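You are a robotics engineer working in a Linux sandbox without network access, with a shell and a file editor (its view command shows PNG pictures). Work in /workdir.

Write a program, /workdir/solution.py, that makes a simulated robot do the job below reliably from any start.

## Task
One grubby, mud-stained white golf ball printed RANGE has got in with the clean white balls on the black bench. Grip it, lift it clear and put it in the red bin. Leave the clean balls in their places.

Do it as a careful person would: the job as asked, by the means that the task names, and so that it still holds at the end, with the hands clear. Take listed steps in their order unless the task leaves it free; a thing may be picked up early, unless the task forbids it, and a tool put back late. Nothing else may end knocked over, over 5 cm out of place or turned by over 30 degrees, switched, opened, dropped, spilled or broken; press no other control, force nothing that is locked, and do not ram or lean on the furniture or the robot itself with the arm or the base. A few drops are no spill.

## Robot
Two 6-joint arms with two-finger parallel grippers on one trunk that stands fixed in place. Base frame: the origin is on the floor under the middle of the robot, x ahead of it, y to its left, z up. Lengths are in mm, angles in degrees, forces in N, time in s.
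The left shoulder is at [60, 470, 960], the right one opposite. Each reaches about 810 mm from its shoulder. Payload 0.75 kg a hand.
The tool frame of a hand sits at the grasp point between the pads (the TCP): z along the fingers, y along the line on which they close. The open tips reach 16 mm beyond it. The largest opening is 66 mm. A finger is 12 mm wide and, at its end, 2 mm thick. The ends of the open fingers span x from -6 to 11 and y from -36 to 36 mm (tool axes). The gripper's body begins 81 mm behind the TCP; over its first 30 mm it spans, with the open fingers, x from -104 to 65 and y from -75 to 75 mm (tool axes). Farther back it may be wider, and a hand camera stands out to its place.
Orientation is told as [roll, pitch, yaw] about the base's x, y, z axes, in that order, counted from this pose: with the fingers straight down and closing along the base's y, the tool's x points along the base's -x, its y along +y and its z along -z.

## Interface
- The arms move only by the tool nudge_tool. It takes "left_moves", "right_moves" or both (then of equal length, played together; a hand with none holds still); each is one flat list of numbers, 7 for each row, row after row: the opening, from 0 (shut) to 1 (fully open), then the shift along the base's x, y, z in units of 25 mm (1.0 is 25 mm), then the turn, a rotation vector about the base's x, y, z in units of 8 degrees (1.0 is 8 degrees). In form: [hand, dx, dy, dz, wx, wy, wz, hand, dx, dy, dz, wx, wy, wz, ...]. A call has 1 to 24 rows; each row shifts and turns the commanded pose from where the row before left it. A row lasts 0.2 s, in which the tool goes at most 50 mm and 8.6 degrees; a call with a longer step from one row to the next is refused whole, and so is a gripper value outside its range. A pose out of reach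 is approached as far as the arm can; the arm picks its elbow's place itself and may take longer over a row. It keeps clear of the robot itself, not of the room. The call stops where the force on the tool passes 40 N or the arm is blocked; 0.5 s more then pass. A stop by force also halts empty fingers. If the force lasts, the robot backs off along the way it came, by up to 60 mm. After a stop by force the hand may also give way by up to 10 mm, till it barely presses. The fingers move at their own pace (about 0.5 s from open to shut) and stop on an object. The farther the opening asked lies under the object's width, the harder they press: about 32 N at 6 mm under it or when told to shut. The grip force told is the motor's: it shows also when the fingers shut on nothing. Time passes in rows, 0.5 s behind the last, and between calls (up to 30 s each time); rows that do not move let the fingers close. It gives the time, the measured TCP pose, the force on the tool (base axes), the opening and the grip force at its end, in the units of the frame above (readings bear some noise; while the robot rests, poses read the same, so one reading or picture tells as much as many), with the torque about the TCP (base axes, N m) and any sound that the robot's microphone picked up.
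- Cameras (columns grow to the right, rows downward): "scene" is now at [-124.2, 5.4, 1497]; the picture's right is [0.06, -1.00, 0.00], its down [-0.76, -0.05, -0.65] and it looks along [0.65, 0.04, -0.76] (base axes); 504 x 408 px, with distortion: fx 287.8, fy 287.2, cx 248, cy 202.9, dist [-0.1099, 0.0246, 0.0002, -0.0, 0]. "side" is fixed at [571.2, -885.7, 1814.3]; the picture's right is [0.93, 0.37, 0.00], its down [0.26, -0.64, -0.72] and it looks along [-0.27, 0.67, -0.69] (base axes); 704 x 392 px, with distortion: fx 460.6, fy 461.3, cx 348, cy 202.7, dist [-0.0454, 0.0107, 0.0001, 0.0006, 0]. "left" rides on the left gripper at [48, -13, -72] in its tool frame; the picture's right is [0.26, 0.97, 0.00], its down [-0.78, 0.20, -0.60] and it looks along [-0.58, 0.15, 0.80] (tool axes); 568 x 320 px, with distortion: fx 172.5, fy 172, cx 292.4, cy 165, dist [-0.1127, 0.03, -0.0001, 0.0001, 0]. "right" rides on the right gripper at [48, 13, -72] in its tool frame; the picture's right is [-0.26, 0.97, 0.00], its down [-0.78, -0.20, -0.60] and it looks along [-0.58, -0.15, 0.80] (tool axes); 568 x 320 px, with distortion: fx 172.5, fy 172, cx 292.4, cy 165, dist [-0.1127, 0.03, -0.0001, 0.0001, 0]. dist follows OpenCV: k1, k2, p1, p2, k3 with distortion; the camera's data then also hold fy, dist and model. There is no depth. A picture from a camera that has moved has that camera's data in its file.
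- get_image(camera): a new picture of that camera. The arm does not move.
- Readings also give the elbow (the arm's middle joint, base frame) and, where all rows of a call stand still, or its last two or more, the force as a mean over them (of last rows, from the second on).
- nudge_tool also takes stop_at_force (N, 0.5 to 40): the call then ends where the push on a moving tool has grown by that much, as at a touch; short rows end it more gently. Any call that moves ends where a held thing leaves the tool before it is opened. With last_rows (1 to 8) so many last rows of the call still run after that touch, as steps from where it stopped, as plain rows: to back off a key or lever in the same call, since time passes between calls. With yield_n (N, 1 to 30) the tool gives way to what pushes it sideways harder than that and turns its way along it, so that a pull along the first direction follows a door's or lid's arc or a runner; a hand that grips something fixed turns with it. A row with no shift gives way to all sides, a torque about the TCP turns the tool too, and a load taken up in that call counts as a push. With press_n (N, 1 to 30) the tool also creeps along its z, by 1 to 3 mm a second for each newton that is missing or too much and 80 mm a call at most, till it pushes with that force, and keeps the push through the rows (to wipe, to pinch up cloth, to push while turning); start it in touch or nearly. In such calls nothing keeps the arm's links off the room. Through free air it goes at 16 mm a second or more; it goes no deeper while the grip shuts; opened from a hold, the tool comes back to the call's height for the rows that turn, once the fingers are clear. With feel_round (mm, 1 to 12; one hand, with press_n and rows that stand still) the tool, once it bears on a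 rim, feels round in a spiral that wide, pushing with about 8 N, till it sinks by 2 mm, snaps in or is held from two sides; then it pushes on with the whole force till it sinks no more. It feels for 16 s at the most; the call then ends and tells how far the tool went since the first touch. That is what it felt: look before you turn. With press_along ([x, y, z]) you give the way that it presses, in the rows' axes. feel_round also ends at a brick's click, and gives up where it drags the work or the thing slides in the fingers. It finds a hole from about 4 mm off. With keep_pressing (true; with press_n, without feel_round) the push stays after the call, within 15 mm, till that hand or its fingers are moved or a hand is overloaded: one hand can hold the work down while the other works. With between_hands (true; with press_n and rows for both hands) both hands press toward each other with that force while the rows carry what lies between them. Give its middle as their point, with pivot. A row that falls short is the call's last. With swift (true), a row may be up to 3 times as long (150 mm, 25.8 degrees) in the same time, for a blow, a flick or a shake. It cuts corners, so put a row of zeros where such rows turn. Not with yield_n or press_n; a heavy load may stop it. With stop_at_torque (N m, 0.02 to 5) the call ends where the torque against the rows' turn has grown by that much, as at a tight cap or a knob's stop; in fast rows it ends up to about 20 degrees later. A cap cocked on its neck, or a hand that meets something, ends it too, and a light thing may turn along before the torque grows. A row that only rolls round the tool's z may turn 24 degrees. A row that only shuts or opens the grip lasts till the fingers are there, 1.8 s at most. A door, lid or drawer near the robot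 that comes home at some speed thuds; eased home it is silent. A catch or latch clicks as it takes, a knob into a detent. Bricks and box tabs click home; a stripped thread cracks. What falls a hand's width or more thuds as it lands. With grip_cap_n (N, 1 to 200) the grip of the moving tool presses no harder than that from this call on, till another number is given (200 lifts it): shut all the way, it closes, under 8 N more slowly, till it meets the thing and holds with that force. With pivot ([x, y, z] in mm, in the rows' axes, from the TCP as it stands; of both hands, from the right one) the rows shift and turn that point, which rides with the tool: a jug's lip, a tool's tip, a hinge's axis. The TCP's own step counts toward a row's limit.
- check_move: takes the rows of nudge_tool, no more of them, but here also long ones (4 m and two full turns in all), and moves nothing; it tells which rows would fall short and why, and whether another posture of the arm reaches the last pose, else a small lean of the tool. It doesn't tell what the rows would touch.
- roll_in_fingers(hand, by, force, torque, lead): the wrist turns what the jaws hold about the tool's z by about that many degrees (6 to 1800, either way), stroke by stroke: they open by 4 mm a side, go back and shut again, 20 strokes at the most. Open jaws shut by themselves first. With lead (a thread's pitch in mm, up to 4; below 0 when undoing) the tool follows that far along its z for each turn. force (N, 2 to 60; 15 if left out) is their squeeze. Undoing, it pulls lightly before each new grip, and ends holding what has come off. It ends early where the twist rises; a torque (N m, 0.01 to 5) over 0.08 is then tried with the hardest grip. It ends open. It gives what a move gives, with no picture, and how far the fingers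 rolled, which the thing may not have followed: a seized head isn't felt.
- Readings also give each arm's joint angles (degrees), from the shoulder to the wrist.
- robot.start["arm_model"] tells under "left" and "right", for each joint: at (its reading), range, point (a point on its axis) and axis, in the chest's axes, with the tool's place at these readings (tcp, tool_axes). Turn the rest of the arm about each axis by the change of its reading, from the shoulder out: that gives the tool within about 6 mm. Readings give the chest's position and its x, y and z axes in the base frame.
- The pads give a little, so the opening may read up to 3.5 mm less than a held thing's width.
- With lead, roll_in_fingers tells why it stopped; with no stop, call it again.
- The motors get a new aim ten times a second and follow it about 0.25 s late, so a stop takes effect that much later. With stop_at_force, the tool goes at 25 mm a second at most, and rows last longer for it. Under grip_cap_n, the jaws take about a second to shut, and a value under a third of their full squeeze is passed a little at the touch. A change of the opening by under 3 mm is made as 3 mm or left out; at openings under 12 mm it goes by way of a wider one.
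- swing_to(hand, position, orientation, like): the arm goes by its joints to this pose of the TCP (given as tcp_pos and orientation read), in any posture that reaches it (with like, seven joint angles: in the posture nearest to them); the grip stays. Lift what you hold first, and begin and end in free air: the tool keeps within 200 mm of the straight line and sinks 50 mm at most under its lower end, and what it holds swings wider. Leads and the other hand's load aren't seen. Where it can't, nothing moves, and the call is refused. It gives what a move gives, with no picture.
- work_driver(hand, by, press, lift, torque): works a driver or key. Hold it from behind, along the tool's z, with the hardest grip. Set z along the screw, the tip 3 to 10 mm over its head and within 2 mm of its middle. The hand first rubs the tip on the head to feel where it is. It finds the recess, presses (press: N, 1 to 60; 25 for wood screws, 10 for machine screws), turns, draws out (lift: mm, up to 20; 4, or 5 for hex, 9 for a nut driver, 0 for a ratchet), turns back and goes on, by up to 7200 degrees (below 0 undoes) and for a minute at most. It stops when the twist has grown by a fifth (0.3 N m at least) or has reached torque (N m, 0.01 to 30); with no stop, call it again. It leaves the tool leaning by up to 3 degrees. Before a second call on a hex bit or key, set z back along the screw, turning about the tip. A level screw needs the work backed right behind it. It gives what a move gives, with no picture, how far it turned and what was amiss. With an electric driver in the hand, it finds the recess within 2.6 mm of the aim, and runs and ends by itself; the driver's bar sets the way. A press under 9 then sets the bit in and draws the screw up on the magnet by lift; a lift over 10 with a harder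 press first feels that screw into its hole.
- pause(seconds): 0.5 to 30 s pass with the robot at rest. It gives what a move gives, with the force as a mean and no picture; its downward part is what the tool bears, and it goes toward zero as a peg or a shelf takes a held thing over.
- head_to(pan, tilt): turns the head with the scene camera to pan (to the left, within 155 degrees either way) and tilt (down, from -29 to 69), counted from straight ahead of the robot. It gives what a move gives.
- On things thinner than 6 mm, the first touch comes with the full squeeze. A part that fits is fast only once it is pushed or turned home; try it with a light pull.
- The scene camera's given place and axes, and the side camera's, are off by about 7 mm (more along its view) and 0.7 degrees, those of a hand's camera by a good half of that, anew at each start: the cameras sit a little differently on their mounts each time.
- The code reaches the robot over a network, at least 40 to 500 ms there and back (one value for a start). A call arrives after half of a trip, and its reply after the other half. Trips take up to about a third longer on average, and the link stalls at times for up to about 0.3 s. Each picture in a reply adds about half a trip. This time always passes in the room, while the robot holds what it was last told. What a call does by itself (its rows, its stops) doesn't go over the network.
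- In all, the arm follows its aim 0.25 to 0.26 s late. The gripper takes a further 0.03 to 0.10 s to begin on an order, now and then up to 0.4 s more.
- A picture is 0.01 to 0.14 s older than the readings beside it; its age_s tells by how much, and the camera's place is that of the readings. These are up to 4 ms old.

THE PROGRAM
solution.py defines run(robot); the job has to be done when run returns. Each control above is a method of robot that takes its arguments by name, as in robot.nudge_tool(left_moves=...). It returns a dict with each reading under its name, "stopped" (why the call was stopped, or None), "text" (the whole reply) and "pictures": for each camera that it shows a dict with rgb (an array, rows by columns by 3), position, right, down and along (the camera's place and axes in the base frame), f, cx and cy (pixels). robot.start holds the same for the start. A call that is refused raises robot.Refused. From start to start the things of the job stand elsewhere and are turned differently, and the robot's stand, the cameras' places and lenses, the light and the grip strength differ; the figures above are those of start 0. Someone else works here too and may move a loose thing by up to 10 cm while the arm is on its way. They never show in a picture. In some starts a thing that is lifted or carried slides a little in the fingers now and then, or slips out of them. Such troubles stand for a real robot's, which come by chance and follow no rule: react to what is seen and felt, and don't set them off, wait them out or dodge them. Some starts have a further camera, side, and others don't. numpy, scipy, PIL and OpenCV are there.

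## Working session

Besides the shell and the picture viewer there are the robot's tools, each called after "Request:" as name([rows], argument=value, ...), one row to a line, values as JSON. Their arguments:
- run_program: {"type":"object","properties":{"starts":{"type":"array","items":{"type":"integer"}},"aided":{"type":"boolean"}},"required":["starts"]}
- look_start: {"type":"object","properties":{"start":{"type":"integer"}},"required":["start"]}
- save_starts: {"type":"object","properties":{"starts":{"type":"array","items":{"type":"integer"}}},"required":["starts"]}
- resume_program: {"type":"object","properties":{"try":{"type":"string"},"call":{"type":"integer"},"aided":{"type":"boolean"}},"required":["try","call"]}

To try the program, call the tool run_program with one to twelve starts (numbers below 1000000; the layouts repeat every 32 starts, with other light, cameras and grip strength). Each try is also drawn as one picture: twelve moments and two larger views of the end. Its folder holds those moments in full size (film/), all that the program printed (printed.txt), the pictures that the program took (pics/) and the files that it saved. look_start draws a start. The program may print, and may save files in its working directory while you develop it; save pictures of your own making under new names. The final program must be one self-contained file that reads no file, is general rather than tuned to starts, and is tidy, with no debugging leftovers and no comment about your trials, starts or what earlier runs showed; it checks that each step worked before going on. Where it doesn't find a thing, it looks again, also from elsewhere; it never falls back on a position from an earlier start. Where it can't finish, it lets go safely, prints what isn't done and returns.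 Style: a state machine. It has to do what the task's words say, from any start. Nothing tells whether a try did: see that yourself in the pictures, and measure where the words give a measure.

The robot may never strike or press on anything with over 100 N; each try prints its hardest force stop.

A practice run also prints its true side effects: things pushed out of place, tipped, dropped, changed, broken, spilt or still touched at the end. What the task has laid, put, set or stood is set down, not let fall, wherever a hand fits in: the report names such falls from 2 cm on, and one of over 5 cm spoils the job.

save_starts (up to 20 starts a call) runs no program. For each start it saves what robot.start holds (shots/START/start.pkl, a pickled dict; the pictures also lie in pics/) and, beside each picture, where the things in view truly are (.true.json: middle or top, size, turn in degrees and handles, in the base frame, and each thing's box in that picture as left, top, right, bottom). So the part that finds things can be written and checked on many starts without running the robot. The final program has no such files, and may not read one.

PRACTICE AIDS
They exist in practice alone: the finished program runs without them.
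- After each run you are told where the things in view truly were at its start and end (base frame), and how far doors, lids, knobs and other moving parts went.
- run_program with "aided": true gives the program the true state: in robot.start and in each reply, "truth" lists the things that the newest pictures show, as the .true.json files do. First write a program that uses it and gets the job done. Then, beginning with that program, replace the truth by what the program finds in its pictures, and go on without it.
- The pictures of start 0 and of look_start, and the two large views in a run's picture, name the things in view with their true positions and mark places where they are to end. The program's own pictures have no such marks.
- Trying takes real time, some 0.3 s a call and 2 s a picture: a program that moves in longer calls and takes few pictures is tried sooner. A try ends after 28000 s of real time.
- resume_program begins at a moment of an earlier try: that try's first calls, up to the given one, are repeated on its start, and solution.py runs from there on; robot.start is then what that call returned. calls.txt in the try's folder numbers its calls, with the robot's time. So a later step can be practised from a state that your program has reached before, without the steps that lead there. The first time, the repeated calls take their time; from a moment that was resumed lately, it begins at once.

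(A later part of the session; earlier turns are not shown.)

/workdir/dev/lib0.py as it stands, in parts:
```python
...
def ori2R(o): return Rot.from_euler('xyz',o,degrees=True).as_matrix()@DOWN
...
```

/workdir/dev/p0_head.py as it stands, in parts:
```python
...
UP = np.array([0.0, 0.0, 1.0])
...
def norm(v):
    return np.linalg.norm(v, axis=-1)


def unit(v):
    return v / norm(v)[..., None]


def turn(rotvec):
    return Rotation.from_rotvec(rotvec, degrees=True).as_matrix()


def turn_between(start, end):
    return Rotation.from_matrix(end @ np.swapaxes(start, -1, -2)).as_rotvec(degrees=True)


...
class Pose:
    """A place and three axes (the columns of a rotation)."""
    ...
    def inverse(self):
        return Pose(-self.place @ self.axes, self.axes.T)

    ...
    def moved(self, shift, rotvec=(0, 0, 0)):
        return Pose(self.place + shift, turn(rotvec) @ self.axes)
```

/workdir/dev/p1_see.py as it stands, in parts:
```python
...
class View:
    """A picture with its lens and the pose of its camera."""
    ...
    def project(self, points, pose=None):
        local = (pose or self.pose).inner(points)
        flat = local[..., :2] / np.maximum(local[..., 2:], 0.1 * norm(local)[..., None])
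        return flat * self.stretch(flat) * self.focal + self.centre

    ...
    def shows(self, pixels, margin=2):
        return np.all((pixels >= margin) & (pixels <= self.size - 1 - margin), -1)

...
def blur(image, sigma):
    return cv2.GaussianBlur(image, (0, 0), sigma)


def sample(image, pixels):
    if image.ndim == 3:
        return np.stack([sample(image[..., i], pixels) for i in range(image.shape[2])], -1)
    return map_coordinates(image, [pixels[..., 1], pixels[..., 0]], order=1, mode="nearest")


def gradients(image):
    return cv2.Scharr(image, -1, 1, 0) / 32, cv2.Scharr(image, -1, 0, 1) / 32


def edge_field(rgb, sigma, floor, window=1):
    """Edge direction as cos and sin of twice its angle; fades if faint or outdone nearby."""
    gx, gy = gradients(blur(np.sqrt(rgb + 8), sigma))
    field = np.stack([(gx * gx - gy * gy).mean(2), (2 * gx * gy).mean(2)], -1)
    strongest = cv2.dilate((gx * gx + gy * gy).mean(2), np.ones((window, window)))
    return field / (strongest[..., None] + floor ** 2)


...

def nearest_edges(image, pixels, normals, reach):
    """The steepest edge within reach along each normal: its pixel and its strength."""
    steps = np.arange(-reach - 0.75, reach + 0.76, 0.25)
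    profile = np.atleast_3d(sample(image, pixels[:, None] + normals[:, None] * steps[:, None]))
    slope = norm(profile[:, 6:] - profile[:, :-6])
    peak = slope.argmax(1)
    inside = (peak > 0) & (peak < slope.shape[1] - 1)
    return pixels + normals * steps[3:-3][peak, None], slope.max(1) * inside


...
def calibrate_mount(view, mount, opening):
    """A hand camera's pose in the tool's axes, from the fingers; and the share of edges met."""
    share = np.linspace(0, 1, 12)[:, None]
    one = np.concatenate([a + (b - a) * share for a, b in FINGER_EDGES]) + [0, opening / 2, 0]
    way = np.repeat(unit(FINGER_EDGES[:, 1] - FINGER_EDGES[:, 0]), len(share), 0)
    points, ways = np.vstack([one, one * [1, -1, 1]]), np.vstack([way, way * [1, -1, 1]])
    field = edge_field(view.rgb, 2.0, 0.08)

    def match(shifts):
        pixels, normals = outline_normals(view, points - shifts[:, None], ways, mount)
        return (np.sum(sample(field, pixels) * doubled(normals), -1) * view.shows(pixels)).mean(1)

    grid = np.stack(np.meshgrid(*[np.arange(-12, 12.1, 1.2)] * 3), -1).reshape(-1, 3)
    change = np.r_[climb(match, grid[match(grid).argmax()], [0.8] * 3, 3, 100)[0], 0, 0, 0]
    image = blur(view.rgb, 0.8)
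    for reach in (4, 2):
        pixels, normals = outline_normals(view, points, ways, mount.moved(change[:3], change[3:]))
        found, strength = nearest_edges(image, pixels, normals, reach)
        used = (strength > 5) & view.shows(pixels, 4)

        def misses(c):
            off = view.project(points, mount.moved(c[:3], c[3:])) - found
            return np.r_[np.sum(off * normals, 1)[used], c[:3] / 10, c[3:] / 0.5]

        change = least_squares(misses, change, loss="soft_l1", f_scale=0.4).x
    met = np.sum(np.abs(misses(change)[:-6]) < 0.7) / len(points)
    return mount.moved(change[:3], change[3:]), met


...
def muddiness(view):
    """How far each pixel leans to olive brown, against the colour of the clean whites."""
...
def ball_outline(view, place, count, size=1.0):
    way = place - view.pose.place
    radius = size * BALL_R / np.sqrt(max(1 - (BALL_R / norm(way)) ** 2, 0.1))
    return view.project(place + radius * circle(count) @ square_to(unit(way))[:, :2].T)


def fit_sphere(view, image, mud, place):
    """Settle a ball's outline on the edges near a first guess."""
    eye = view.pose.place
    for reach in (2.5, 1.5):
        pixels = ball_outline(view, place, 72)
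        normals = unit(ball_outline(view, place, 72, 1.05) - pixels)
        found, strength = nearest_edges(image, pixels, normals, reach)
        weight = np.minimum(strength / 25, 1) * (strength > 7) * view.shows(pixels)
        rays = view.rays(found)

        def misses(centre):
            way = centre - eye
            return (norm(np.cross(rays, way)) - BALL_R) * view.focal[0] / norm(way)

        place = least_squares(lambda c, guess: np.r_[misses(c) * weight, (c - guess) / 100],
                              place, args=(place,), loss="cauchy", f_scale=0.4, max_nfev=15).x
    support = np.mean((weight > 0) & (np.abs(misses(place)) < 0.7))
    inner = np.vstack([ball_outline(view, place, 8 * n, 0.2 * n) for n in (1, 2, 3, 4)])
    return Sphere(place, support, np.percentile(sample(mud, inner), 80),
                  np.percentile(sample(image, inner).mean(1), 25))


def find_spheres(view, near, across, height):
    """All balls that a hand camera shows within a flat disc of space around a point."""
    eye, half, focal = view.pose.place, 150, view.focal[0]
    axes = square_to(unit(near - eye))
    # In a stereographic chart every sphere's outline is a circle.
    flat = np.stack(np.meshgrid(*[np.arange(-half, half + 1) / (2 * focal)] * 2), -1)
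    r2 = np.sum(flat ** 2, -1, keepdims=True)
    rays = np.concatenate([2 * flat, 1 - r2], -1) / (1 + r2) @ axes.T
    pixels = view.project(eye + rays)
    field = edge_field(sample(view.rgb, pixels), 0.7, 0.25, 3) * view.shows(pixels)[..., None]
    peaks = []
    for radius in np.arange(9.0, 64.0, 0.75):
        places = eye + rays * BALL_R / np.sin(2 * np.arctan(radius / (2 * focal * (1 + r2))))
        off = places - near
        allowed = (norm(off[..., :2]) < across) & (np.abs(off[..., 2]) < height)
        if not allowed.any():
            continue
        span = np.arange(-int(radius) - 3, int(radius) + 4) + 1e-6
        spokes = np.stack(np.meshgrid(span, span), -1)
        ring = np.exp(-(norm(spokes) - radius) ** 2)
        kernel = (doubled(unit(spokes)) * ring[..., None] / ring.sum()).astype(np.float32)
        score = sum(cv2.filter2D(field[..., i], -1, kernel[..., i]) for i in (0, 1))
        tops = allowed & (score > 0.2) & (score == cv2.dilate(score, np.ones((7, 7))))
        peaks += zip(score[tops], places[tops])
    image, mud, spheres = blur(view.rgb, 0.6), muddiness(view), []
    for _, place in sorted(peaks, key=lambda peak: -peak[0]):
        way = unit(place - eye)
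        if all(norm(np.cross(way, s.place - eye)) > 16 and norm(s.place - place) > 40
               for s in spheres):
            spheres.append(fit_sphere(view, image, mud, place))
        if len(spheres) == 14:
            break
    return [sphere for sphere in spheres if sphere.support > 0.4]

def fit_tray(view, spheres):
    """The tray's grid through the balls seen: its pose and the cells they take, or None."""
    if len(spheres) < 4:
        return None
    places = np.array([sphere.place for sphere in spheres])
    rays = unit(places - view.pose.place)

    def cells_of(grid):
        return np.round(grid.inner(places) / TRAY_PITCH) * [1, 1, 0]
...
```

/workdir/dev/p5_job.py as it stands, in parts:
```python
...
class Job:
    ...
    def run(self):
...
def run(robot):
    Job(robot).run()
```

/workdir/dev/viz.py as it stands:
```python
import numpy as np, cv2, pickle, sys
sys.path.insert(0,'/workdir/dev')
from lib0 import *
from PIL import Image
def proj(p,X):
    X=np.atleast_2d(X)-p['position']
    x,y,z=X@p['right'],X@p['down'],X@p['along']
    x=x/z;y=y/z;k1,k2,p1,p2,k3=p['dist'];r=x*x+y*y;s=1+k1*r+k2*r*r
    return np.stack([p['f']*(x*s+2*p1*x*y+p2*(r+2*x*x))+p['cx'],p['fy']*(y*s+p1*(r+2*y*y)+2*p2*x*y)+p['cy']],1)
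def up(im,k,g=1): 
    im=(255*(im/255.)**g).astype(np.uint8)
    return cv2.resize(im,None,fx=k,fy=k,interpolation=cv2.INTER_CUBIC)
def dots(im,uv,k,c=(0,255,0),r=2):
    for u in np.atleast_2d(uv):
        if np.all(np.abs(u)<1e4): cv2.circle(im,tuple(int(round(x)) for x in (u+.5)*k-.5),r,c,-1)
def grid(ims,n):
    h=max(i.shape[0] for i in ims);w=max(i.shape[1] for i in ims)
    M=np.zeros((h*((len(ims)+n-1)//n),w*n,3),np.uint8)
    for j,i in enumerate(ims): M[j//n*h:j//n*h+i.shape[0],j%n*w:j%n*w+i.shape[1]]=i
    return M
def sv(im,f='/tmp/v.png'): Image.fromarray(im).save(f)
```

```bash
cd /workdir && cut -c1-260 runs/006_start2/out.txt; echo; cut -c1-260 runs/006_start3/out.txt; ls runs/006_start3/pics runs/006_start3/film
```

```text
STATE survey
#2 pic scene (golf b [ 611. -158. 945.] 92.00) (reject [341. 33. 962.] -4.00)
find_bin 0.98 0.75
#3 pic scene (golf b [ 611. -158. 945.] 92.00) (reject [341. 33. 962.] -4.00)
STATE inspect
#4 r t 5.90 [ 535.1 -198.7 1081.3 26.2 15. 29.7] err [-2.6 -1.9 -5.5 -0.9 -0.2 -0.3] F [-16.3 -10.9 -7.1] w 66.0 
#5 pic right (golf b [ 611. -158. 945.] 92.00) (reject [341. 33. 962.] -4.00)
mount right [ 47.4 10.4 -74.2] 0.93
inspect [ 604.1 -159.3 945. ] (([ 612.7 -258.8 942.8] 0.96 0.03 164.39) ([ 613.2 -207.1 943.3] 0.93 0.04 161.89) ([ 670.9 -153.7 939.8] 0.75 0.01 189.00) ([ 717.5 -156. 943.7] 0.75 0.00 202.83) ([ 614.6 -154.9 942.5] 0.88 0.22 88.22) ([ 665.2 -207.6 943.1] 0.6
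tray [-0.8 0.2 0.4] [ 612.5 -157.4 943.4] 9 True
STATE approach
grasp [ 36. -17. 46.2] 11.10
#6 r t 10.20 [ 554.6 -130. 1020.2 36. -17. 46.2] err [ 2. 1.4 -0.1 0.4 0.8 0.9] F [-21.7 -24.1 -9.1] w 54.0 
#7 pic right (golf b [ 611. -158. 945.] 92.00) (reject [341. 33. 962.] -4.00)
ball_near (([ 6.8 -0.3 108.6] 0.79 0.22 91.84))
seen [ 613.4 -158.6 941. ] [ 1. -1.2 -2.4]
#8 r t 13.10 [ 584.5 -144.9 979.4 36. -17. 46.2] err [-2.3 2.6 4.2 0.5 0.2 0.5] F [3.3 3.9 7.1] w 54.0 
#9 r t 14.40 [ 584.5 -144.9 979.4 36. -17. 46.2] err [ 0.2 -0.3 -5. -0.4 -0.3 -0.1] F [7.1 8.2 6.3] w 54.0 
#10 r t 15.70 [ 584.5 -144.9 979.4 36. -17. 46.2] err [ 0.2 -0.6 -1.6 -0.3 -0.4 0.1] F [-20. -20.8 -5.9] w 54.0 
#11 pic right (golf b [ 611. -158. 945.] 92.00) (reject [341. 33. 962.] -4.00)
ball_near (([ 1.9 -0.7 53.3] 0.76 0.20 73.25))
seen [ 612. -158.8 942.6] [-1.4 -0.2 1.6]
#12 r t 18.20 [ 598.1 -152.2 961. 36. -17. 46.2] err [-0.6 0.3 6.3 0.4 0.3 -0.3] F [1.6 1.6 5. ] w 54.0 
#13 r t 19.50 [ 598.1 -152.2 961. 36. -17. 46.2] err [-0.7 -0.2 0.6 0.2 0.3 -0. ] F [4.6 4.8 6.5] w 54.0 
#14 pic right (golf b [ 611. -158. 945.] 92.00) (reject [341. 33. 962.] -4.00)
ball_near (([ 2.2 0.2 31. ] 0.69 0.21 46.57))
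seen [ 611.7 -158.8 943. ] [-0.3 -0. 0.4]
#15 r t 22.60 [ 611.7 -158.8 943. 36. -17. 46.2] err [ 0.7 1. 10.1 0.9 0.2 0.3] F [-23.8 -18.8 4.4] w 53.4 
#16 r t 24.10 [ 611.7 -158.8 943. 36. -17. 46.2] err [1.1 1. 9.7 1.1 0.3 0.1] F [-3.3 1.8 17.3] w 52.8 
#17 r t 25.50 [ 611.7 -158.8 943. 36. -17. 46.2] err [ 1.2 0.7 9.5 1.1 0.4 -0.3] F [10.2 15.5 26.4] w 52.5 
#18 r t 27.00 [ 611.7 -158.8 943. 36. -17. 46.2] err [ 1.3 0.6 9.5 0.6 0.4 -0.3] F [-25.7 -18. 15.4] w 52.5 
#19 pic right (golf b [ 611. -159. 946.] 92.00) (reject [341. 33. 962.] -4.00)
ball_near (([ 5.3 4.7 14.7] 0.76 0.21 44.60))
seen [ 613.3 -159.8 943.1] [ 1.6 -1. 0.1]
STATE grip
#20 r open 0 [ 612.6 -157.1 948. 36.5 -16.8 46.2] F [-16.5 -8.6 18. ] w 40.8 32.9 
STATE lift
#21 r t 32.10 [ 605.5 -153.9 979.1 36.5 -16.8 46.2] err [ 1.5 -5.1 -29. -2. -0.8 -0.5] F [-17.2 -17.7 -2.7] w 40.8 
#22 r t 35.60 [ 533.9 -121.8 1081.3 34.5 -17.5 45.7] err [ 8.1 -7.3 -30. -1.8 -0.5 0.5] F [ -8.7 -10.5 -2.6] w 40.8 
#23 r t 36.70 [ 533.9 -121.8 1081.3 34.5 -17.5 45.7] err [ 4.8 -5.7 -25.3 -1.3 -0.7 0.6] F [-2.5 -3.1 -1.5] w 40.8 
#24 r t 37.70 [ 533.9 -121.8 1081.3 34.5 -17.5 45.7] err [ 4.4 -5.9 -25.4 -1.5 -0.7 0.7] F [-2.7 -3.5 -2.6] w 40.8 
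#25 r t 38.80 [ 533.9 -121.8 1081.3 34.5 -17.5 45.7] err [ 1.7 -4.1 -25. -1.6 -0.8 0.8] F [ 0.5 -1.7 -3.5] w 40.8 
#26 pic right (golf b [ 535. -130. 1054.] 91.00) (reject [341. 33. 962.] -4.00)
ball_near (([ 3.6 -0.4 12.9] 0.67 0.21 67.56))
STATE choose_hand
#27 pic scene (golf b [ 535. -130. 1054.] 91.00) (reject [341. 33. 962.] -4.00)
find_bin 0.98 0.75
own merit [352.2 25.7 900. ] 14.36
STATE carry
#28 r t 45.40 [ 296.3 -69. 1121.3 5.1 8.6 59.5] err [ 2.9 3. 1.4 0.1 -0.8 -1.6] F [11.6 19.6 10.3] w 40.8 
#29 pic scene (golf b [ 300. -69. 1125.] 101.00) (reject [341. 33. 962.] -4.00)
find_bin 0.98 0.74
#30 pic right (golf b [ 299. -69. 1125.] 101.00) (reject [341. 33. 962.] -4.00)
refine_bin 0.93 0.88 [-16.7 4.5 -4. -1.3 -0.2 0.9]
sight_bin True [336.4 30.1 896. ] [-2.1 0. 1.3]
release [ 351.4 -11.3 1081.3 9.7 8.8 -4.5] [362. -8.7 921.4 8. 0.7 -4.5] 14.43
#31 r t 51.20 [ 351.4 -11.3 1081.3 9.7 8.8 -4.5] err [-7.2 -5.7 12.1 1.7 -1.1 -0.1] F [-14.4 -25.1 -15.1] w 40.8 
#32 r t 52.50 [ 351.4 -11.3 1081.3 9.7 8.8 -4.5] err [ 1. 0.7 0.6 0.4 0. -0.4] F [-15.7 -25.3 -17.2] w 40.8 
#33 pic scene (golf b [ 351. -11. 1084.] 34.00) (reject [341. 33. 962.] -4.00)
find_bin 0.98 0.85
#34 pic right (golf b [ 352. -11. 1085.] 34.00) (reject [341. 33. 962.] -4.00)
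refine_bin 0.98 0.98 [ 3.8 -3. 3.3 0.1 -0.7 -1.4]
sight_bin True [340.2 27.1 899.3] [-2. -0.7 -0.1]
#35 pic right (golf b [ 352. -11. 1085.] 34.00) (reject [341. 33. 962.] -4.00)
ball_near (([ 4.4 -0.3 12.4] 0.81 0.19 79.78))
STATE lower
#36 r t 56.30 [ 355.2 -14.3 1084.6 9.7 8.8 -4.5] err [-0.5 0.4 -0.5 -0. 0.1 -0.1] F [-16.9 -25.6 -15.4] w 40.8 
#37 r t 58.20 [ 357.8 -13.6 1044.6 9.3 6.8 -4.5] err [ 0.9 1.3 -12.2 -0.9 -1. -0. ] F [12.1 17.7 7.5] w 40.8 
#38 r t 59.60 [ 357.8 -13.6 1044.6 9.3 6.8 -4.5] err [ 2.1 0.7 -7.6 -0.2 -0.7 -0. ] F [18.8 28.6 11.5] w 40.8 
#39 r t 60.90 [ 357.8 -13.6 1044.6 9.3 6.8 -4.5] err [ 0.6 -0.4 -3.9 -0.1 -0.6 0.2] F [ 1.2 0.1 -10.6] w 40.8 
#40 r t 62.10 [ 357.8 -13.6 1044.6 9.3 6.8 -4.5] err [-1. 0.5 4.1 0. 0.5 0.2] F [15.1 23.4 8.4] w 40.8 
#41 r t 64.20 [ 360.5 -13. 1004.6 8.8 4.7 -4.5] err [-0.9 -1.6 6.3 0.1 0.7 -0.1] F [14.2 20.9 8. ] w 40.8 
#42 r t 65.50 [ 360.5 -13. 1004.6 8.8 4.7 -4.5] err [-0.4 -1.7 5.7 0.4 0.6 0. ] F [ 9. 12.8 5.6] w 40.8 
#43 r t 66.80 [ 360.5 -13. 1004.6 8.8 4.7 -4.5] err [-0.9 -1.4 6.5 0.5 0.5 0. ] F [-14.3 -22.9 -10.8] w 40.8 
#44 r t 68.00 [ 360.5 -13. 1004.6 8.8 4.7 -4.5] err [-0.6 -0. 1.9 0.1 0.1 -0. ] F [-14.1 -22.6 -10.8] w 40.8 
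#45 r t 70.10 [363.1 -12.3 964.6 8.4 2.7 -4.5] err [0.4 0.3 3. 0.2 0.4 0.2] F [-1.8 -2.3 3.6] w 40.8 
#46 r t 71.40 [363.1 -12.3 964.6 8.4 2.7 -4.5] err [-0.1 -0.6 -3.2 -0.2 -0.4 -0.1] F [-12.7 -19.6 -5.5] w 40.8 
#47 r t 72.60 [363.1 -12.3 964.6 8.4 2.7 -4.5] err [ 0.3 -0.7 -3.2 -0.1 -0.5 -0.1] F [-3. -6.1 -0.7] w 40.8 
#48 r t 73.90 [363.1 -12.3 964.6 8.4 2.7 -4.5] err [ 0.3 -0.5 -3.1 -0.1 -0.4 -0.1] F [ -5. -10.7 -3.1] w 40.8 
#49 r t 75.70 [365.7 -11.7 924.7 8. 0.7 -4.5] err [ 0.2 1.6 10.3 0.6 1.2 0. ] F [3.8 3.4 7.1] w 40.8 
#50 r t 77.20 [365.7 -11.7 924.7 8. 0.7 -4.5] err [-0.8 0.3 -1.5 -0.2 0.1 0.1] F [-10. -15.1 -1. ] w 40.8 
STATE release
#51 pic right (golf b [364. -11. 925.] 38.00) (reject [341. 33. 962.] -4.00)
#52 r open 52.00 [365. -11.2 923. 7.8 0.8 -4.4] F [ 6.4 10. 4.1] w 51.9 0.1 
#53 pic right (golf b [364. -11. 925.] 38.00) (reject [341. 33. 962.] -4.00)
#54 r t 81.60 [364. -12.1 951.3 8.3 2. -4.5] err [ -0.7 -1.1 -19.2 -1. -2. 0.1] F [-5. -7.3 -8. ] w 51.9 
#55 r t 83.10 [364. -12.1 951.3 8.3 2. -4.5] err [ 0.2 0.7 -5.1 -0.4 -0.5 0.1] F [10.4 17.2 -0.2] w 51.9 
#56 r t 84.90 [362.2 -12.6 978. 8.5 3.4 -4.5] err [ 0.7 1.6 -2.2 -0.3 -0.2 -0. ] F [ 3.2 6. -4.6] w 51.9 
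#57 r t 86.60 [ 360.5 -13. 1004.6 8.8 4.7 -4.5] err [ 1.1 0.5 0.2 0.4 0.1 -0.1] F [ -0.7 -0.5 -10.2] w 51.9 
#58 r t 88.20 [ 358.7 -13.4 1031.3 9.1 6.1 -4.5] err [ 0.7 0.9 3.2 0. 0.2 -0.2] F [-2.5 -2.5 -9.5] w 51.9 
#59 r t 89.90 [ 357. -13.9 1058. 9.4 7.5 -4.5] err [0.2 1.2 4.3 0.1 0.5 0. ] F [3.6 7.8 0. ] w 51.9 
#60 r t 91.50 [ 355.2 -14.3 1084.6 9.7 8.8 -4.5] err [-1.1 -2.3 13.8 0.8 1.2 -0. ] F [-4.4 -4.1 -2.3] w 51.9 
#61 r t 93.00 [ 355.2 -14.3 1084.6 9.7 8.8 -4.5] err [ 0.3 -0.5 2.2 0.2 0.2 -0.1] F [-16.2 -25.5 -16.3] w 51.9 
STATE verify
#62 pic right (golf b [364. -11. 925.] 38.00) (reject [341. 33. 962.] -4.00)
ball_near (([ 19.9 -27.7 177. ] 0.81 0.13 105.66))
#63 r t 97.80 [ 300. -470. 1160. 10. 0. 0.] err [ 3.1 -0.3 -0.8 -0.9 0.8 -0.1] F [ 5.5 1.6 -1.7] w 51.9 

STATE survey
#2 pic scene (golf b [ 661. -158. 945.] 92.00) (reject [497. 79. 962.] 44.00)
find_bin 0.97 0.91
#3 pic scene (golf b [ 661. -158. 945.] 92.00) (reject [497. 79. 962.] 44.00)
STATE inspect
#4 r t 5.40 [ 548.3 -189.9 1081.3 28.9 16.6 29.8] err [ 1.4 -3. -8.1 -1.1 -0.5 -0.4] F [-16.1 -10.1 -6.7] w 66.1 
#5 pic right (golf b [ 661. -158. 945.] 92.00) (reject [497. 79. 962.] 44.00)
mount right [ 52.5 14.1 -78.2] 0.94
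inspect [ 626.1 -145.2 945. ] (([ 667.9 -198.8 952.1] 0.78 0.04 184.59) ([ 669.1 -251.3 948.3] 0.81 0.04 172.69) ([ 665.5 -147.4 955.8] 0.83 0.22 95.29) ([ 705.7 -123.8 896.6] 0.51 0.22 50.48) ([ 715.9 -147.8 959. ] 0.78 0.02 226.74) ([ 713.6 -199.5 957.2] 0.6
tray [-3.1 2.1 -0.3] [ 660.5 -155.5 950.3] 6 True
STATE approach
grasp [ 41.3 -11.1 49.2] 11.02
#6 r t 9.50 [ 595. -137.9 1023.8 41.3 -11.1 49.2] err [-3. 3.4 0. 0.3 1.3 1.2] F [-20. -20.2 -7.2] w 54.0 
#7 pic right (golf b [ 661. -158. 945.] 92.00) (reject [497. 79. 962.] 44.00)
ball_near (([ 6.1 4.1 110.5] 0.72 0.23 85.10))
seen [ 656.5 -151.3 944.5] [-4. 4.3 -5.9]
#8 r t 12.20 [ 623.7 -142.5 981.2 41.3 -11.1 49.2] err [-2.4 1. 0.2 -0. -0.1 0.7] F [-22.7 -18.7 -5.7] w 54.0 
#9 pic right (golf b [ 661. -158. 945.] 92.00) (reject [497. 79. 962.] 44.00)
ball_near (([17.6 7.1 63.9] 0.40 0.19 42.60))
seen [ 647.2 -159.8 930.9] [ -9.3 -8.6 -13.6]
#10 r t 15.10 [ 631.5 -155.6 948.5 41.3 -11.1 49.2] err [-0.7 5.9 9. 1.1 0.5 0. ] F [11.6 16.7 13.6] w 53.2 
#11 r t 16.50 [ 631.5 -155.6 948.5 41.3 -11.1 49.2] err [-1. 5.7 8.7 1.1 1.2 -0.1] F [-9.2 -2.8 8.3] w 52.8 
#12 r t 17.90 [ 631.5 -155.6 948.5 41.3 -11.1 49.2] err [-0.8 4.6 8.6 0.9 0.9 -0.3] F [-16.4 -6. 8.8] w 53.2 
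#13 r t 19.40 [ 631.5 -155.6 948.5 41.3 -11.1 49.2] err [-0.6 4.5 8.4 0.6 1.2 0.2] F [-6.8 3.3 14. ] w 52.8 
#14 pic right (golf b [ 661. -158. 945.] 92.00) (reject [497. 79. 962.] 44.00)
ball_near ()
STATE survey
#15 r t 24.70 [ 548.2 -131.6 1081.3 41.9 -9.9 49.4] err [ 7.7 -21.1 -56.6 -5.2 -5.3 0.3] F [-0.3 -2.1 -8.8] w 54.0 
#16 r t 27.10 [ 548.2 -131.6 1081.3 41.9 -9.9 49.4] err [ 1.8 2.5 5.2 0.3 -0. -0.1] F [14.2 13.1 3.5] w 54.0 
#17 r t 30.70 [ 300. -470. 1160. 10. 0. 0.] err [-0.8 -5.3 20.5 1.2 -0.7 -1.7] F [ 3.5 2.5 -6. ] w 54.0 
#18 pic scene (golf b [ 661. -158. 945.] 92.00) (reject [497. 79. 962.] 44.00)
find_bin 0.97 0.87
#19 pic scene (golf b [ 661. -158. 945.] 92.00) (reject [497. 79. 962.] 44.00)
STATE inspect
#20 r t 35.00 [ 548.3 -189.9 1081.3 28.9 16.6 29.8] err [-3.8 -1.5 -3.2 -0.1 -0.1 -0.2] F [-15. -9. -6.9] w 66.1 
#21 pic right (golf b [ 661. -158. 945.] 92.00) (reject [497. 79. 962.] 44.00)
inspect [ 626.1 -145.2 945. ] (([ 663.9 -207.6 948.7] 0.81 0.03 192.02) ([ 662.8 -260.2 948.8] 0.79 0.03 181.74) ([ 661.2 -156.1 950.4] 0.78 0.22 104.37) ([ 707.2 -208.8 953.4] 0.67 0.00 224.21) ([ 712.8 -156.6 950.7] 0.74 0.01 232.07) ([566.5 -87.7 905.9] 0.6
tray [-0.2 -0.3 0.3] [ 661.2 -156.5 951.9] 6 True
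STATE approach
grasp [ 41.5 -11.2 48.4] 11.02
#22 r t 38.80 [ 595.4 -138.8 1025.2 41.5 -11.2 48.4] err [ 0.1 2.5 1. -0.4 1. 0.8] F [-20.9 -19. -7.8] w 54.0 
#23 pic right (golf b [ 661. -158. 945.] 92.00) (reject [497. 79. 962.] 44.00)
ball_near (([ 5.5 7.1 109.5] 0.79 0.22 74.72))
seen [ 657.3 -151.4 945.5] [-3.8 5. -6.5]
#24 r t 41.60 [ 624.5 -142.6 982.1 41.5 -11.2 48.4] err [-2.1 0.8 -2.4 0.1 -0.2 0.6] F [-13.4 -9.9 -1. ] w 54.0 
#25 r t 42.80 [ 624.5 -142.6 982.1 41.5 -11.2 48.4] err [ 0.1 0. 0. 0.3 -0.1 0.1] F [-21.2 -18.5 -4.6] w 54.0 
#26 pic right (golf b [ 661. -158. 945.] 92.00) (reject [497. 79. 962.] 44.00)
ball_near (([18.7 9.4 61.3] 0.44 0.19 45.72))
seen [ 647.1 -159.7 932.1] [-10.3 -8.3 -13.3]
#27 r t 45.60 [ 631.3 -155.4 949.7 41.5 -11.2 48.4] err [-1.8 8.4 8. 0.8 1. 0.4] F [11.2 16.2 12. ] w 53.6 
#28 r t 47.00 [ 631.3 -155.4 949.7 41.5 -11.2 48.4] err [-1.8 7.9 7.8 0.8 1.2 0.1] F [-4.8 4.3 9.8] w 53.6 
#29 r t 48.40 [ 631.3 -155.4 949.7 41.5 -11.2 48.4] err [-1.3 6.5 7.9 0.9 0.9 -0.2] F [12.3 22. 17.3] w 53.6 
#30 r t 49.80 [ 631.3 -155.4 949.7 41.5 -11.2 48.4] err [-0.7 3.7 7.4 0.7 0.8 -0.1] F [-12.7 0.6 11.5] w 53.2 
#31 pic right (golf b [ 661. -158. 945.] 92.00) (reject [497. 79. 962.] 44.00)
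ball_near ()
STATE survey
#32 r t 54.90 [ 547.7 -131.3 1081.3 42.1 -10.4 48.3] err [ 9.8 -25.8 -49.3 -4.7 -5. -0.1] F [ 6. 4.1 -4.8] w 54.0 
#33 r t 57.10 [ 547.7 -131.3 1081.3 42.1 -10.4 48.3] err [ 1.6 2.7 1.6 0.2 0.1 -0.1] F [ 0.6 1.1 -5.4] w 54.0 
#34 r t 60.70 [ 300. -470. 1160. 10. 0. 0.] err [-1.8 -2.3 21.3 1.4 -0.6 -1.4] F [ 3.9 1.7 -2.9] w 54.0 
#35 pic scene (golf b [ 661. -158. 945.] 92.00) (reject [497. 79. 962.] 44.00)
find_bin 0.97 0.88
#36 pic scene (golf b [ 661. -158. 945.] 92.00) (reject [497. 79. 962.] 44.00)
STATE inspect
#37 r t 65.00 [ 548.3 -189.9 1081.3 28.9 16.6 29.8] err [-5. 1.3 -2.3 -0.3 -0.2 -0.4] F [-8.1 -4.4 -1.6] w 66.1 
#38 pic right (golf b [ 661. -158. 945.] 92.00) (reject [497. 79. 962.] 44.00)
inspect [ 626.1 -145.2 945. ] (([ 666.3 -207.4 948.1] 0.82 0.03 191.68) ([ 665.2 -260.3 948.8] 0.79 0.03 180.04) ([ 683.9 -140.1 905.3] 0.47 0.21 61.37) ([ 663.6 -155.5 949.6] 0.71 0.22 107.76) ([ 708.4 -208.2 954.2] 0.69 0.00 224.36) ([ 713.6 -156.3 951.3] 0.
tray [ 0.1 0.1 -0. ] [ 661.7 -156.2 951.1] 6 True
STATE approach
grasp [41.8 -9.8 48.3] 11.02
#39 r t 68.90 [ 595.4 -140.7 1024.3 41.8 -9.8 48.3] err [ 2.1 -3.2 0.9 -0. 0.8 0.8] F [-19.7 -19.1 -6.8] w 54.0 
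#40 pic right (golf b [ 661. -158. 945.] 92.00) (reject [497. 79. 962.] 44.00)
ball_near (([ 3. 12.1 106.1] 0.75 0.23 79.12))
seen [ 657. -151.1 945. ] [-4.7 5.1 -6.1]
#41 r t 71.80 [ 623.8 -143.4 981.6 41.8 -9.8 48.3] err [-1.7 1.2 -1.7 -0.2 0. 0.6] F [-18.2 -13.9 -1.9] w 54.0 
#42 pic right (golf b [ 661. -158. 945.] 92.00) (reject [497. 79. 962.] 44.00)
ball_near (([18.1 5.8 62.8] 0.40 0.19 35.50))
seen [ 648. -159.8 930.9] [ -8.9 -8.6 -14.1]
#43 r t 74.40 [ 632.1 -156.1 948.4 41.8 -9.8 48.3] err [1. 5.5 9.3 1.2 0.6 0.3] F [10.8 13.7 13.2] w 53.2 
#44 r t 75.90 [ 632.1 -156.1 948.4 41.8 -9.8 48.3] err [ 0.8 5.1 9. 1.3 1. -0.2] F [15.7 18.2 14.8] w 53.2 
#45 r t 77.30 [ 632.1 -156.1 948.4 41.8 -9.8 48.3] err [ 0. 4.6 8.6 1.2 1.1 -0.5] F [ 3.1 6.5 11.6] w 52.8 
#46 r t 78.70 [ 632.1 -156.1 948.4 41.8 -9.8 48.3] err [-1. 2.3 8.6 0.5 0.4 -0.7] F [-7.9 -0.4 12.4] w 52.8 
#47 pic right (golf b [ 661. -158. 945.] 92.00) (reject [497. 79. 962.] 44.00)
ball_near (([-4.9 6.3 57.7] 0.42 0.16 26.09))
seen [ 666.2 -152.1 918.9] [ 18.1 7.6 -12. ]
#48 r t 81.20 [ 666.2 -152.1 918.9 41.8 -9.8 48.3] err [-23.2 0.5 39.4 1.2 0.4 0.6] F [22.7 18.6 6.3] w 53.6 stopped in row 6 (right hand): the force on the tool passed its limit at 40 N (the readings are from after the stop); the commanded pose is now the mea
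STATE recover
#50 pic scene (golf b [ 661. -158. 945.] 92.00) (reject [497. 79. 962.] 44.00)
runs/006_start3/film:
00_0s.png
01_2s.png
02_9s.png
03_25s.png
04_31s.png
05_39s.png
06_46s.png
07_61s.png
08_61s.png
09_74s.png
10_81s.png
11_84s.png

runs/006_start3/pics:
000_left.json
000_left.png
000_right.json
000_right.png
000_scene.json
000_scene.png
000_side.json
000_side.png
002_scene.json
002_scene.png
003_scene.json
003_scene.png
005_right.json
005_right.png
008_right.json
008_right.png
010_right.json
010_right.png
016_right.json
016_right.png
022_scene.json
022_scene.png
023_scene.json
023_scene.png
025_right.json
025_right.png
028_right.json
028_right.png
031_right.json
031_right.png
037_right.json
037_right.png
043_scene.json
043_scene.png
044_scene.json
044_scene.png
046_right.json
046_right.png
049_right.json
049_right.png
051_right.json
051_right.png
057_right.json
057_right.png
061_scene.json
061_scene.png
```

View /workdir/runs/006_start3/film.png

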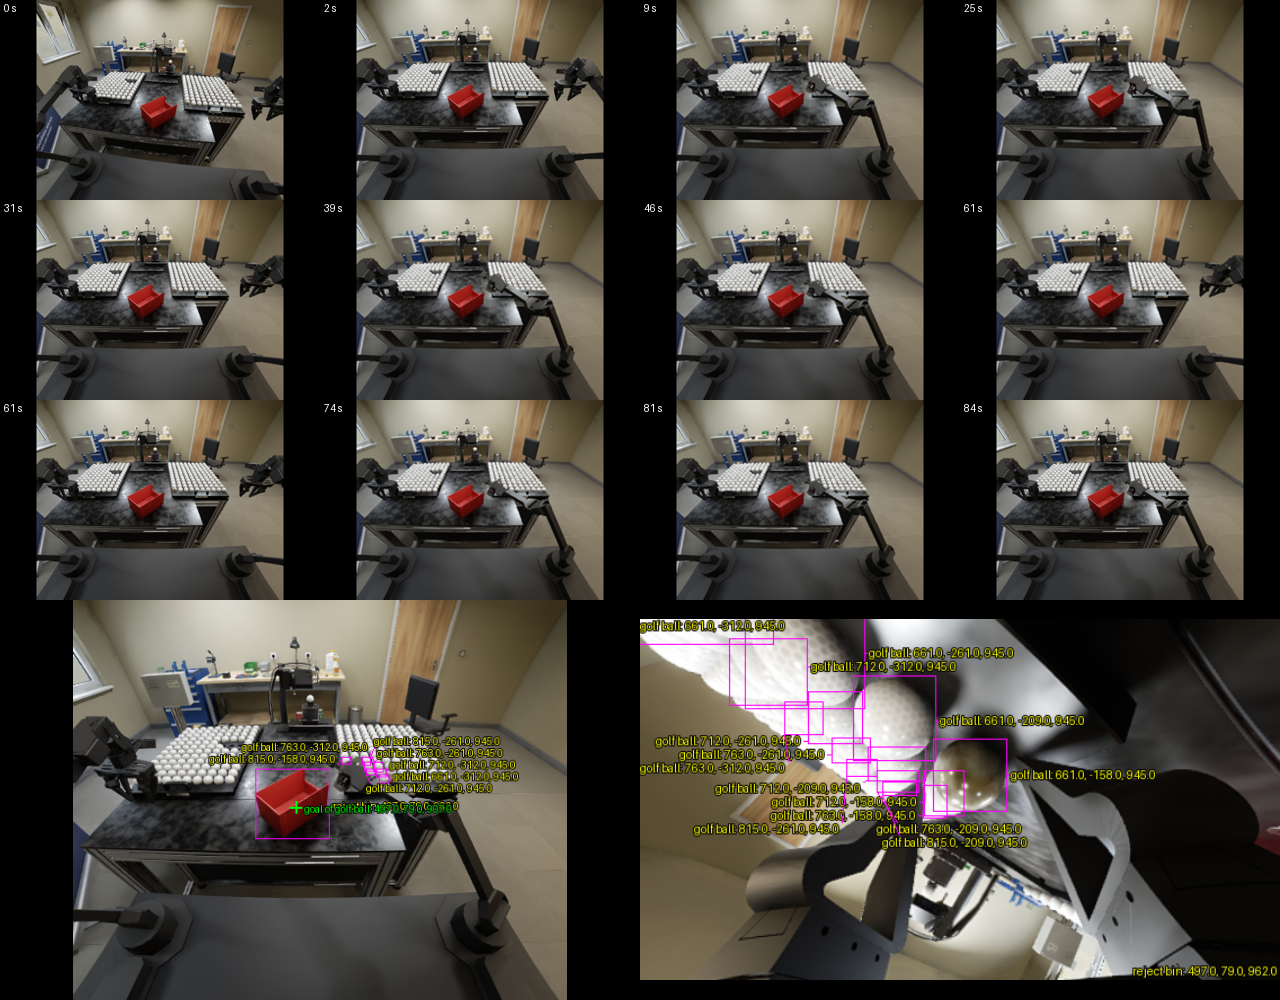

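```bash
cd /workdir && cat > dev/common.py <<'E'
import sys,json,time,glob; sys.path.insert(0,'/workdir/dev')
from viz import *
def note(*a): pass
exec(''.join(open(f).read() for f in sorted(glob.glob('/workdir/dev/p[0-5]_*.py'))))
np.set_printoptions(suppress=True,precision=1,linewidth=200,legacy='1.25')
def looks(run):
    L=pickle.load(open(f'/workdir/runs/{run}/log.pkl','rb'));n=0;state=None
    for tag,r in L:
        if tag=='note':
            if r.startswith('STATE'): state=r.split()[1]
        elif tag=='look':
            v=View(last['pictures'][r['side']]);v.pose=Pose(*r['cam'])
            yield dict(r,n=n,view=v,tool=Pose(*r['tool']),state=state,truth=last.get('truth'))
        elif tag!='start': n+=1;last=r
E
python3 - <<'E'
exec(open('/workdir/dev/common.py').read())
ims=[]
for run,ns in(('006_start3',(5,7,9)),('006_start2',(11,14,19))):
  for l in looks(run):
    if l['n'] in ns:
        v=l['view'];b=np.array(l['truth'][0]['centre']);c=v.project(b).astype(int)
        im=up(v.rgb,3,.7)
        for s in find_spheres(v,b,20,20): dots(im,ball_outline(v,s.place,30),3,r=1);print(l['n'],s.place,s.support)
        im=np.pad(im,((300,300),(300,300),(0,0)));ims.append(im[c[1]*3+90:c[1]*3+510,c[0]*3+90:c[0]*3+510])
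sv(grid(ims,3))
E
```

```text
5 [ 664.4 -147.8  956.7] 0.7916666666666666
7 [ 656.9 -151.2  944.3] 0.7361111111111112
9 [ 647.  -159.7  931. ] 0.4166666666666667
11 [ 612.1 -158.8  942.6] 0.7777777777777778
14 [ 611.6 -158.8  943. ] 0.6944444444444444
19 [ 613.3 -159.8  943.1] 0.7361111111111112
```

View /tmp/v.png

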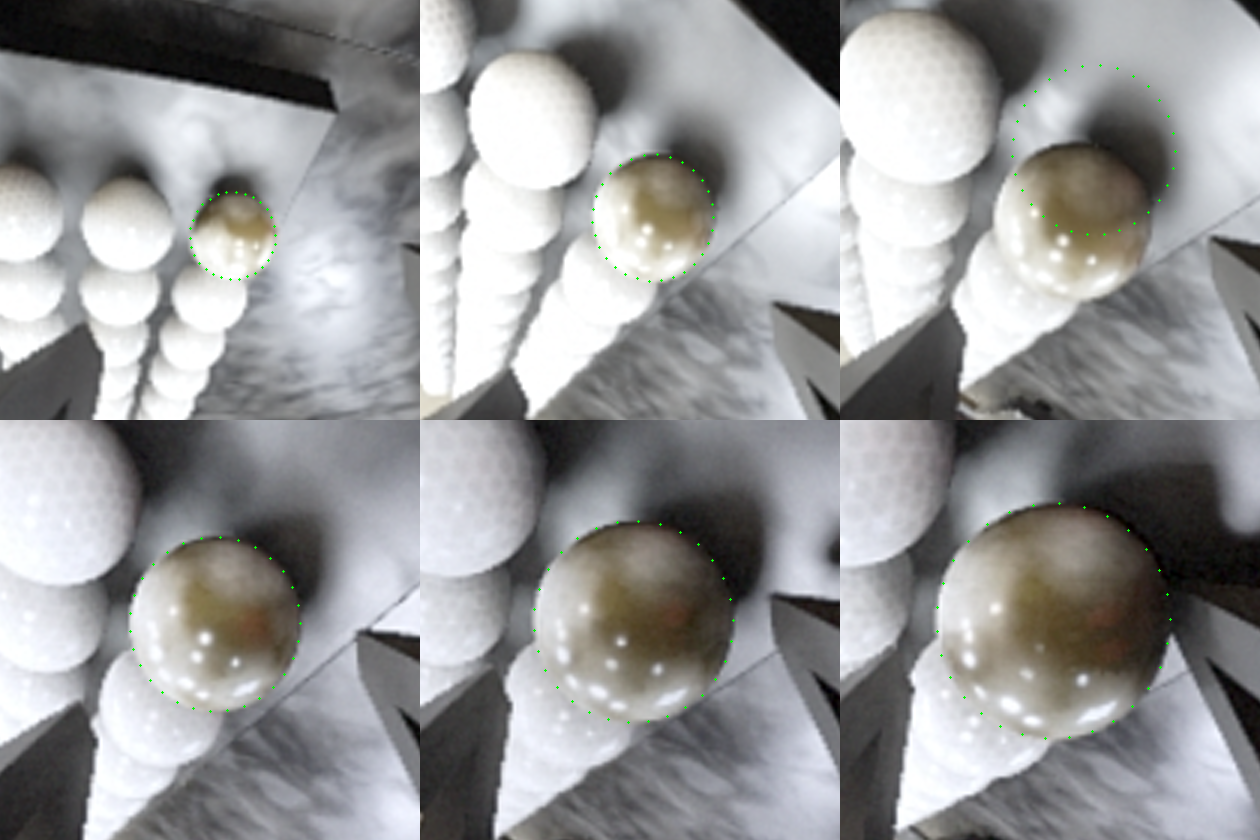

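```bash
cd /workdir && python3 - <<'E'
exec(open('/workdir/dev/common.py').read())
D=[]
for s in (1,3,4,5,6,8,10,12,13,15,16,18):
  L=pickle.load(open(f'runs/005_start{s}/log.pkl','rb'));ball=np.array(L[0][1]['truth'][0]['centre']);w=None
  for tag,r in L:
    if 'right_tcp_pos' in r: last=r
    if tag.startswith('ap') and ':' in tag:
        p=r['pictures']['right'];v=View(p);T=Pose(last['right_tcp_pos'],ori2R(last['right_orientation']))
        m,met=calibrate_mount(v,T.inverse()@v.pose,last['right_width']);v.pose=T@m
        if w is None:
            g,c=fit_tray(v,find_spheres(v,ball,130,35));yaw=np.round(turn_between(np.eye(3),g.axes)[2]/90)*90;w=turn_between(g.axes,turn(UP*yaw))
        P=T.moved(0,w)@m;D.append((f'{s}{tag[2:-6]:>4}',p,P.place,P.axes,ball))
pickle.dump(D,open('/tmp/close.pkl','wb'))
E
cp dev/p1_see.py /tmp/p1_old.py
python3 - <<'E'
t=open('/workdir/dev/p1_see.py').read()
t=t.replace('''def edge_field(rgb, sigma, floor, window=1):
    """Edge direction as cos and sin of twice its angle; fades if faint or outdone nearby."""
    gx, gy = gradients(blur(np.sqrt(rgb + 8), sigma))
''','''def fine_detail(rgb):
    """What is sharp in a picture: outlines, but not shadows or shading."""
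    tone = np.sqrt(rgb + 8)
    return blur(tone, 0.8) - blur(tone, 3.0)


def edge_field(image, floor, window=1):
    """Edge direction as cos and sin of twice its angle; fades if faint or outdone nearby."""
    gx, gy = gradients(image)
''')
t=t.replace("edge_field(view.rgb, 2.0, 0.08)","edge_field(blur(np.sqrt(view.rgb + 8), 2.0), 0.08)")
t=t.replace("field = edge_field(sample(view.rgb, pixels), 0.7, 0.25, 3) * view.shows(pixels)[..., None]","detail, mud = fine_detail(view.rgb), muddiness(view)\n    field = edge_field(sample(detail, pixels), 0.08, 5) * view.shows(pixels)[..., None]")
t=t.replace("def fit_sphere(view, image, mud, place):","def fit_sphere(view, detail, mud, place):")
t=t.replace('''nearest_edges(image, pixels, normals, reach)
        weight = np.minimum(strength / 25, 1) * (strength > 7) * view.shows(pixels)''','''nearest_edges(detail, pixels, normals, reach)
        weight = np.minimum(strength / 0.6, 1) * (strength > 0.2) * view.shows(pixels)''')
t=t.replace("np.percentile(sample(image, inner).mean(1), 25)","np.percentile(sample(view.rgb, inner).mean(1), 25)")
a=t.index("    image, mud, spheres = blur");b=t.index("def fit_tray")
t=t[:a]+'''    guesses = []
    for _, place in sorted(peaks, key=lambda peak: -peak[0]):
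        if len(guesses) < 8 + across / 4 and all(norm(place - other) > 8 for other in guesses):
            guesses.append(place)
    spheres = []
    for sphere in sorted((fit_sphere(view, detail, mud, place) for place in guesses),
                         key=lambda s: -s.support):
        way = unit(sphere.place - eye)
        if sphere.support > 0.45 and all(norm(np.cross(way, s.place - eye)) > 16
                                         and norm(s.place - sphere.place) > 38 for s in spheres):
            spheres.append(sphere)
    return spheres


'''+t[b:]
open('/workdir/dev/p1_see.py','w').write(t)
E
cat > dev/t_close.py <<'E'
exec(open('/workdir/dev/common.py').read())
if 'old' in sys.argv: exec(open('/tmp/p1_old.py').read())
D=[]
for name,p,pl,ax,ball in pickle.load(open('/tmp/close.pkl','rb')):
    v=View(p);v.pose=Pose(pl,ax);D.append((name,v,ball))
for run in('006_start3','006_start2'):
    for l in looks(run):
        if l['n']<27: D.append((run[-1]+'#%d'%l['n'],l['view'],np.array(l['truth'][0]['centre'])))
ims=[]
for name,v,b in D:
    t0=time.time();S=find_spheres(v,b,20,20);s=max(S,key=lambda s:s.support,default=None);o=[name,*((s.place-b,round(s.support,2),round(float(s.mud),2)) if s else ()),[round(x.support,2) for x in S if x is not s]]
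    if '150' in name or '#5' in name:
        S=find_spheres(v,b,130,40);f=fit_tray(v,S);o+=['tray',f and len(f[1]),f and turn_between(np.eye(3),f[0].axes),'off',[(round(x.support,2),round(float(x.mud),2)) for x in S if norm(((x.place-b+25.67)%51.35-25.67))>12],round(time.time()-t0,1)]
    print(*o)
    im=up(v.rgb,2,.7);c=v.project(b).astype(int)
    if s:dots(im,ball_outline(v,s.place,24),2,r=1)
    im=np.pad(im,((90,90),(90,90),(0,0)));ims.append(im[c[1]*2:c[1]*2+180,c[0]*2:c[0]*2+180])
sv(grid(ims,9))
E
python3 dev/t_close.py
```

```text
1 150 [1.7 0.4 1.1] 0.81 0.21 [] tray 7 [  0.1  -0.4 -90.3] off [] 2.3
1  95 [1.1 0.  1.9] 0.79 0.24 []
1  55 [1.1 0.1 2.3] 0.72 0.23 []
3 150 [0.8 4.  4.1] 0.75 0.23 [] tray 6 [ 0.1  0.3 89.9] off [] 2.2
3  95 [-0.3  2.8  6.4] 0.82 0.23 []
3  55 [-0.1  2.5  6.6] 0.79 0.22 []
4 150 [ 2.4  4.7 -6.8] 0.92 0.22 [] tray 8 [ 0.   0.3 89.9] off [] 2.3
4  95 [ 1.   5.4 -5.2] 0.85 0.21 []
4  55 [-0.5  5.3 -3.8] 0.79 0.25 []
5 150 [ 3.2  0.8 -5.2] 0.88 0.21 [] tray 8 [ 0.   0.2 89.9] off [(0.56, -0.04), (0.53, -1.39)] 2.4
5  95 [ 2.6  0.4 -4.4] 0.82 0.21 []
5  55 [ 1.7  0.4 -4.1] 0.78 0.18 []
6 150 [ 2.   2.7 -1.1] 0.75 0.21 [] tray 7 [  0.1  -0.5 -90.2] off [] 2.3
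6  95 [0.2 2.  1.4] 0.82 0.22 []
6  55 [-0.1  2.1  1.9] 0.85 0.24 []
8 150 [ 2.1 -0.9  1.6] 0.85 0.21 [] tray 8 [ 0.2  0.2 89.9] off [] 2.4
8  95 [ 1.6 -2.3  3.1] 0.78 0.22 []
8  55 [ 1.6 -3.2  3.5] 0.81 0.21 []
10 150 [ 3.7 -1.7 -7.5] 0.79 0.2 [] tray 8 [ -0.3   0.1 -90.2] off [] 2.3
10  95 [ 3.2 -1.4 -6.9] 0.81 0.21 []
10  55 [ 3.3 -1.1 -6.3] 0.81 0.21 []
12 150 [ 0.9  2.7 -0.6] 0.83 0.19 [] tray 6 [ 0.2  0.5 89.9] off [] 2.4
12  95 [0.5 2.3 0.7] 0.81 0.24 []
12  55 [0.4 2.  1.7] 0.78 0.21 []
13 150 [0.8 1.8 0.2] 0.74 0.21 [] tray 7 [-0.1  0.4 89.6] off [] 2.3
13  95 [ 9.4  5.9 -6. ] 0.65 0.23 []
13  55 [-0.2  1.3  2. ] 0.67 0.24 []
15 150 [ 4.5 -3.9 -4.4] 0.86 0.2 [] tray 8 [ 0.   0.1 89.9] off [] 2.4
15  95 [ 4.1 -4.8 -2.8] 0.79 0.22 []
15  55 [ 3.9 -5.  -2.7] 0.68 0.2 []
16 150 [-0.1  4.3 -1. ] 0.92 0.21 [] tray 7 [-0.1  0.4 89.9] off [] 2.4
16  95 [-0.4  4.4  0. ] 0.88 0.21 []
16  55 [-0.7  4.3  0.4] 0.76 0.19 []
18 150 [ 3.3  0.1 -2.9] 0.85 0.2 [] tray 7 [-0.1 -0.  89.9] off [] 2.4
18  95 [ 2.9 -0.4 -1.8] 0.76 0.21 []
18  55 [ 2.7 -0.7 -1.4] 0.85 0.19 []
3#5 [ 6.4 11.2  9.8] 0.85 0.22 [] tray 5 [  3.9   0.9 -90.2] off [(0.88, 0.22), (0.85, 0.05), (0.81, 0.04), (0.76, 0.02), (0.68, 0.01)] 2.1
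3#7 [-3.1  6.7 -1.4] 0.83 0.23 []
3#9 [-3.6  6.   0.8] 0.68 0.23 []
3#14 [-4.1  5.4  0.2] 0.72 0.22 []
3#21 [1.  2.1 5. ] 0.88 0.22 []
3#23 [-2.8  6.5  0.1] 0.88 0.22 []
3#26 [-3.2  5.9  1.4] 0.74 0.22 []
2#5 [ 3.4  3.  -2.1] 0.9 0.21 [] tray 7 [ 0.4 -0.6 89.5] off [] 2.2
2#7 [ 1.4 -0.5 -3.1] 0.86 0.21 []
2#11 [ 1.  -0.8 -2.4] 0.83 0.2 []
2#14 [ 0.6 -0.8 -1.9] 0.71 0.21 []
2#19 [ 2.2 -0.9 -2.7] 0.75 0.21 []
2#26 [ 1.8  0.6 -1.7] 0.74 0.2 []
```

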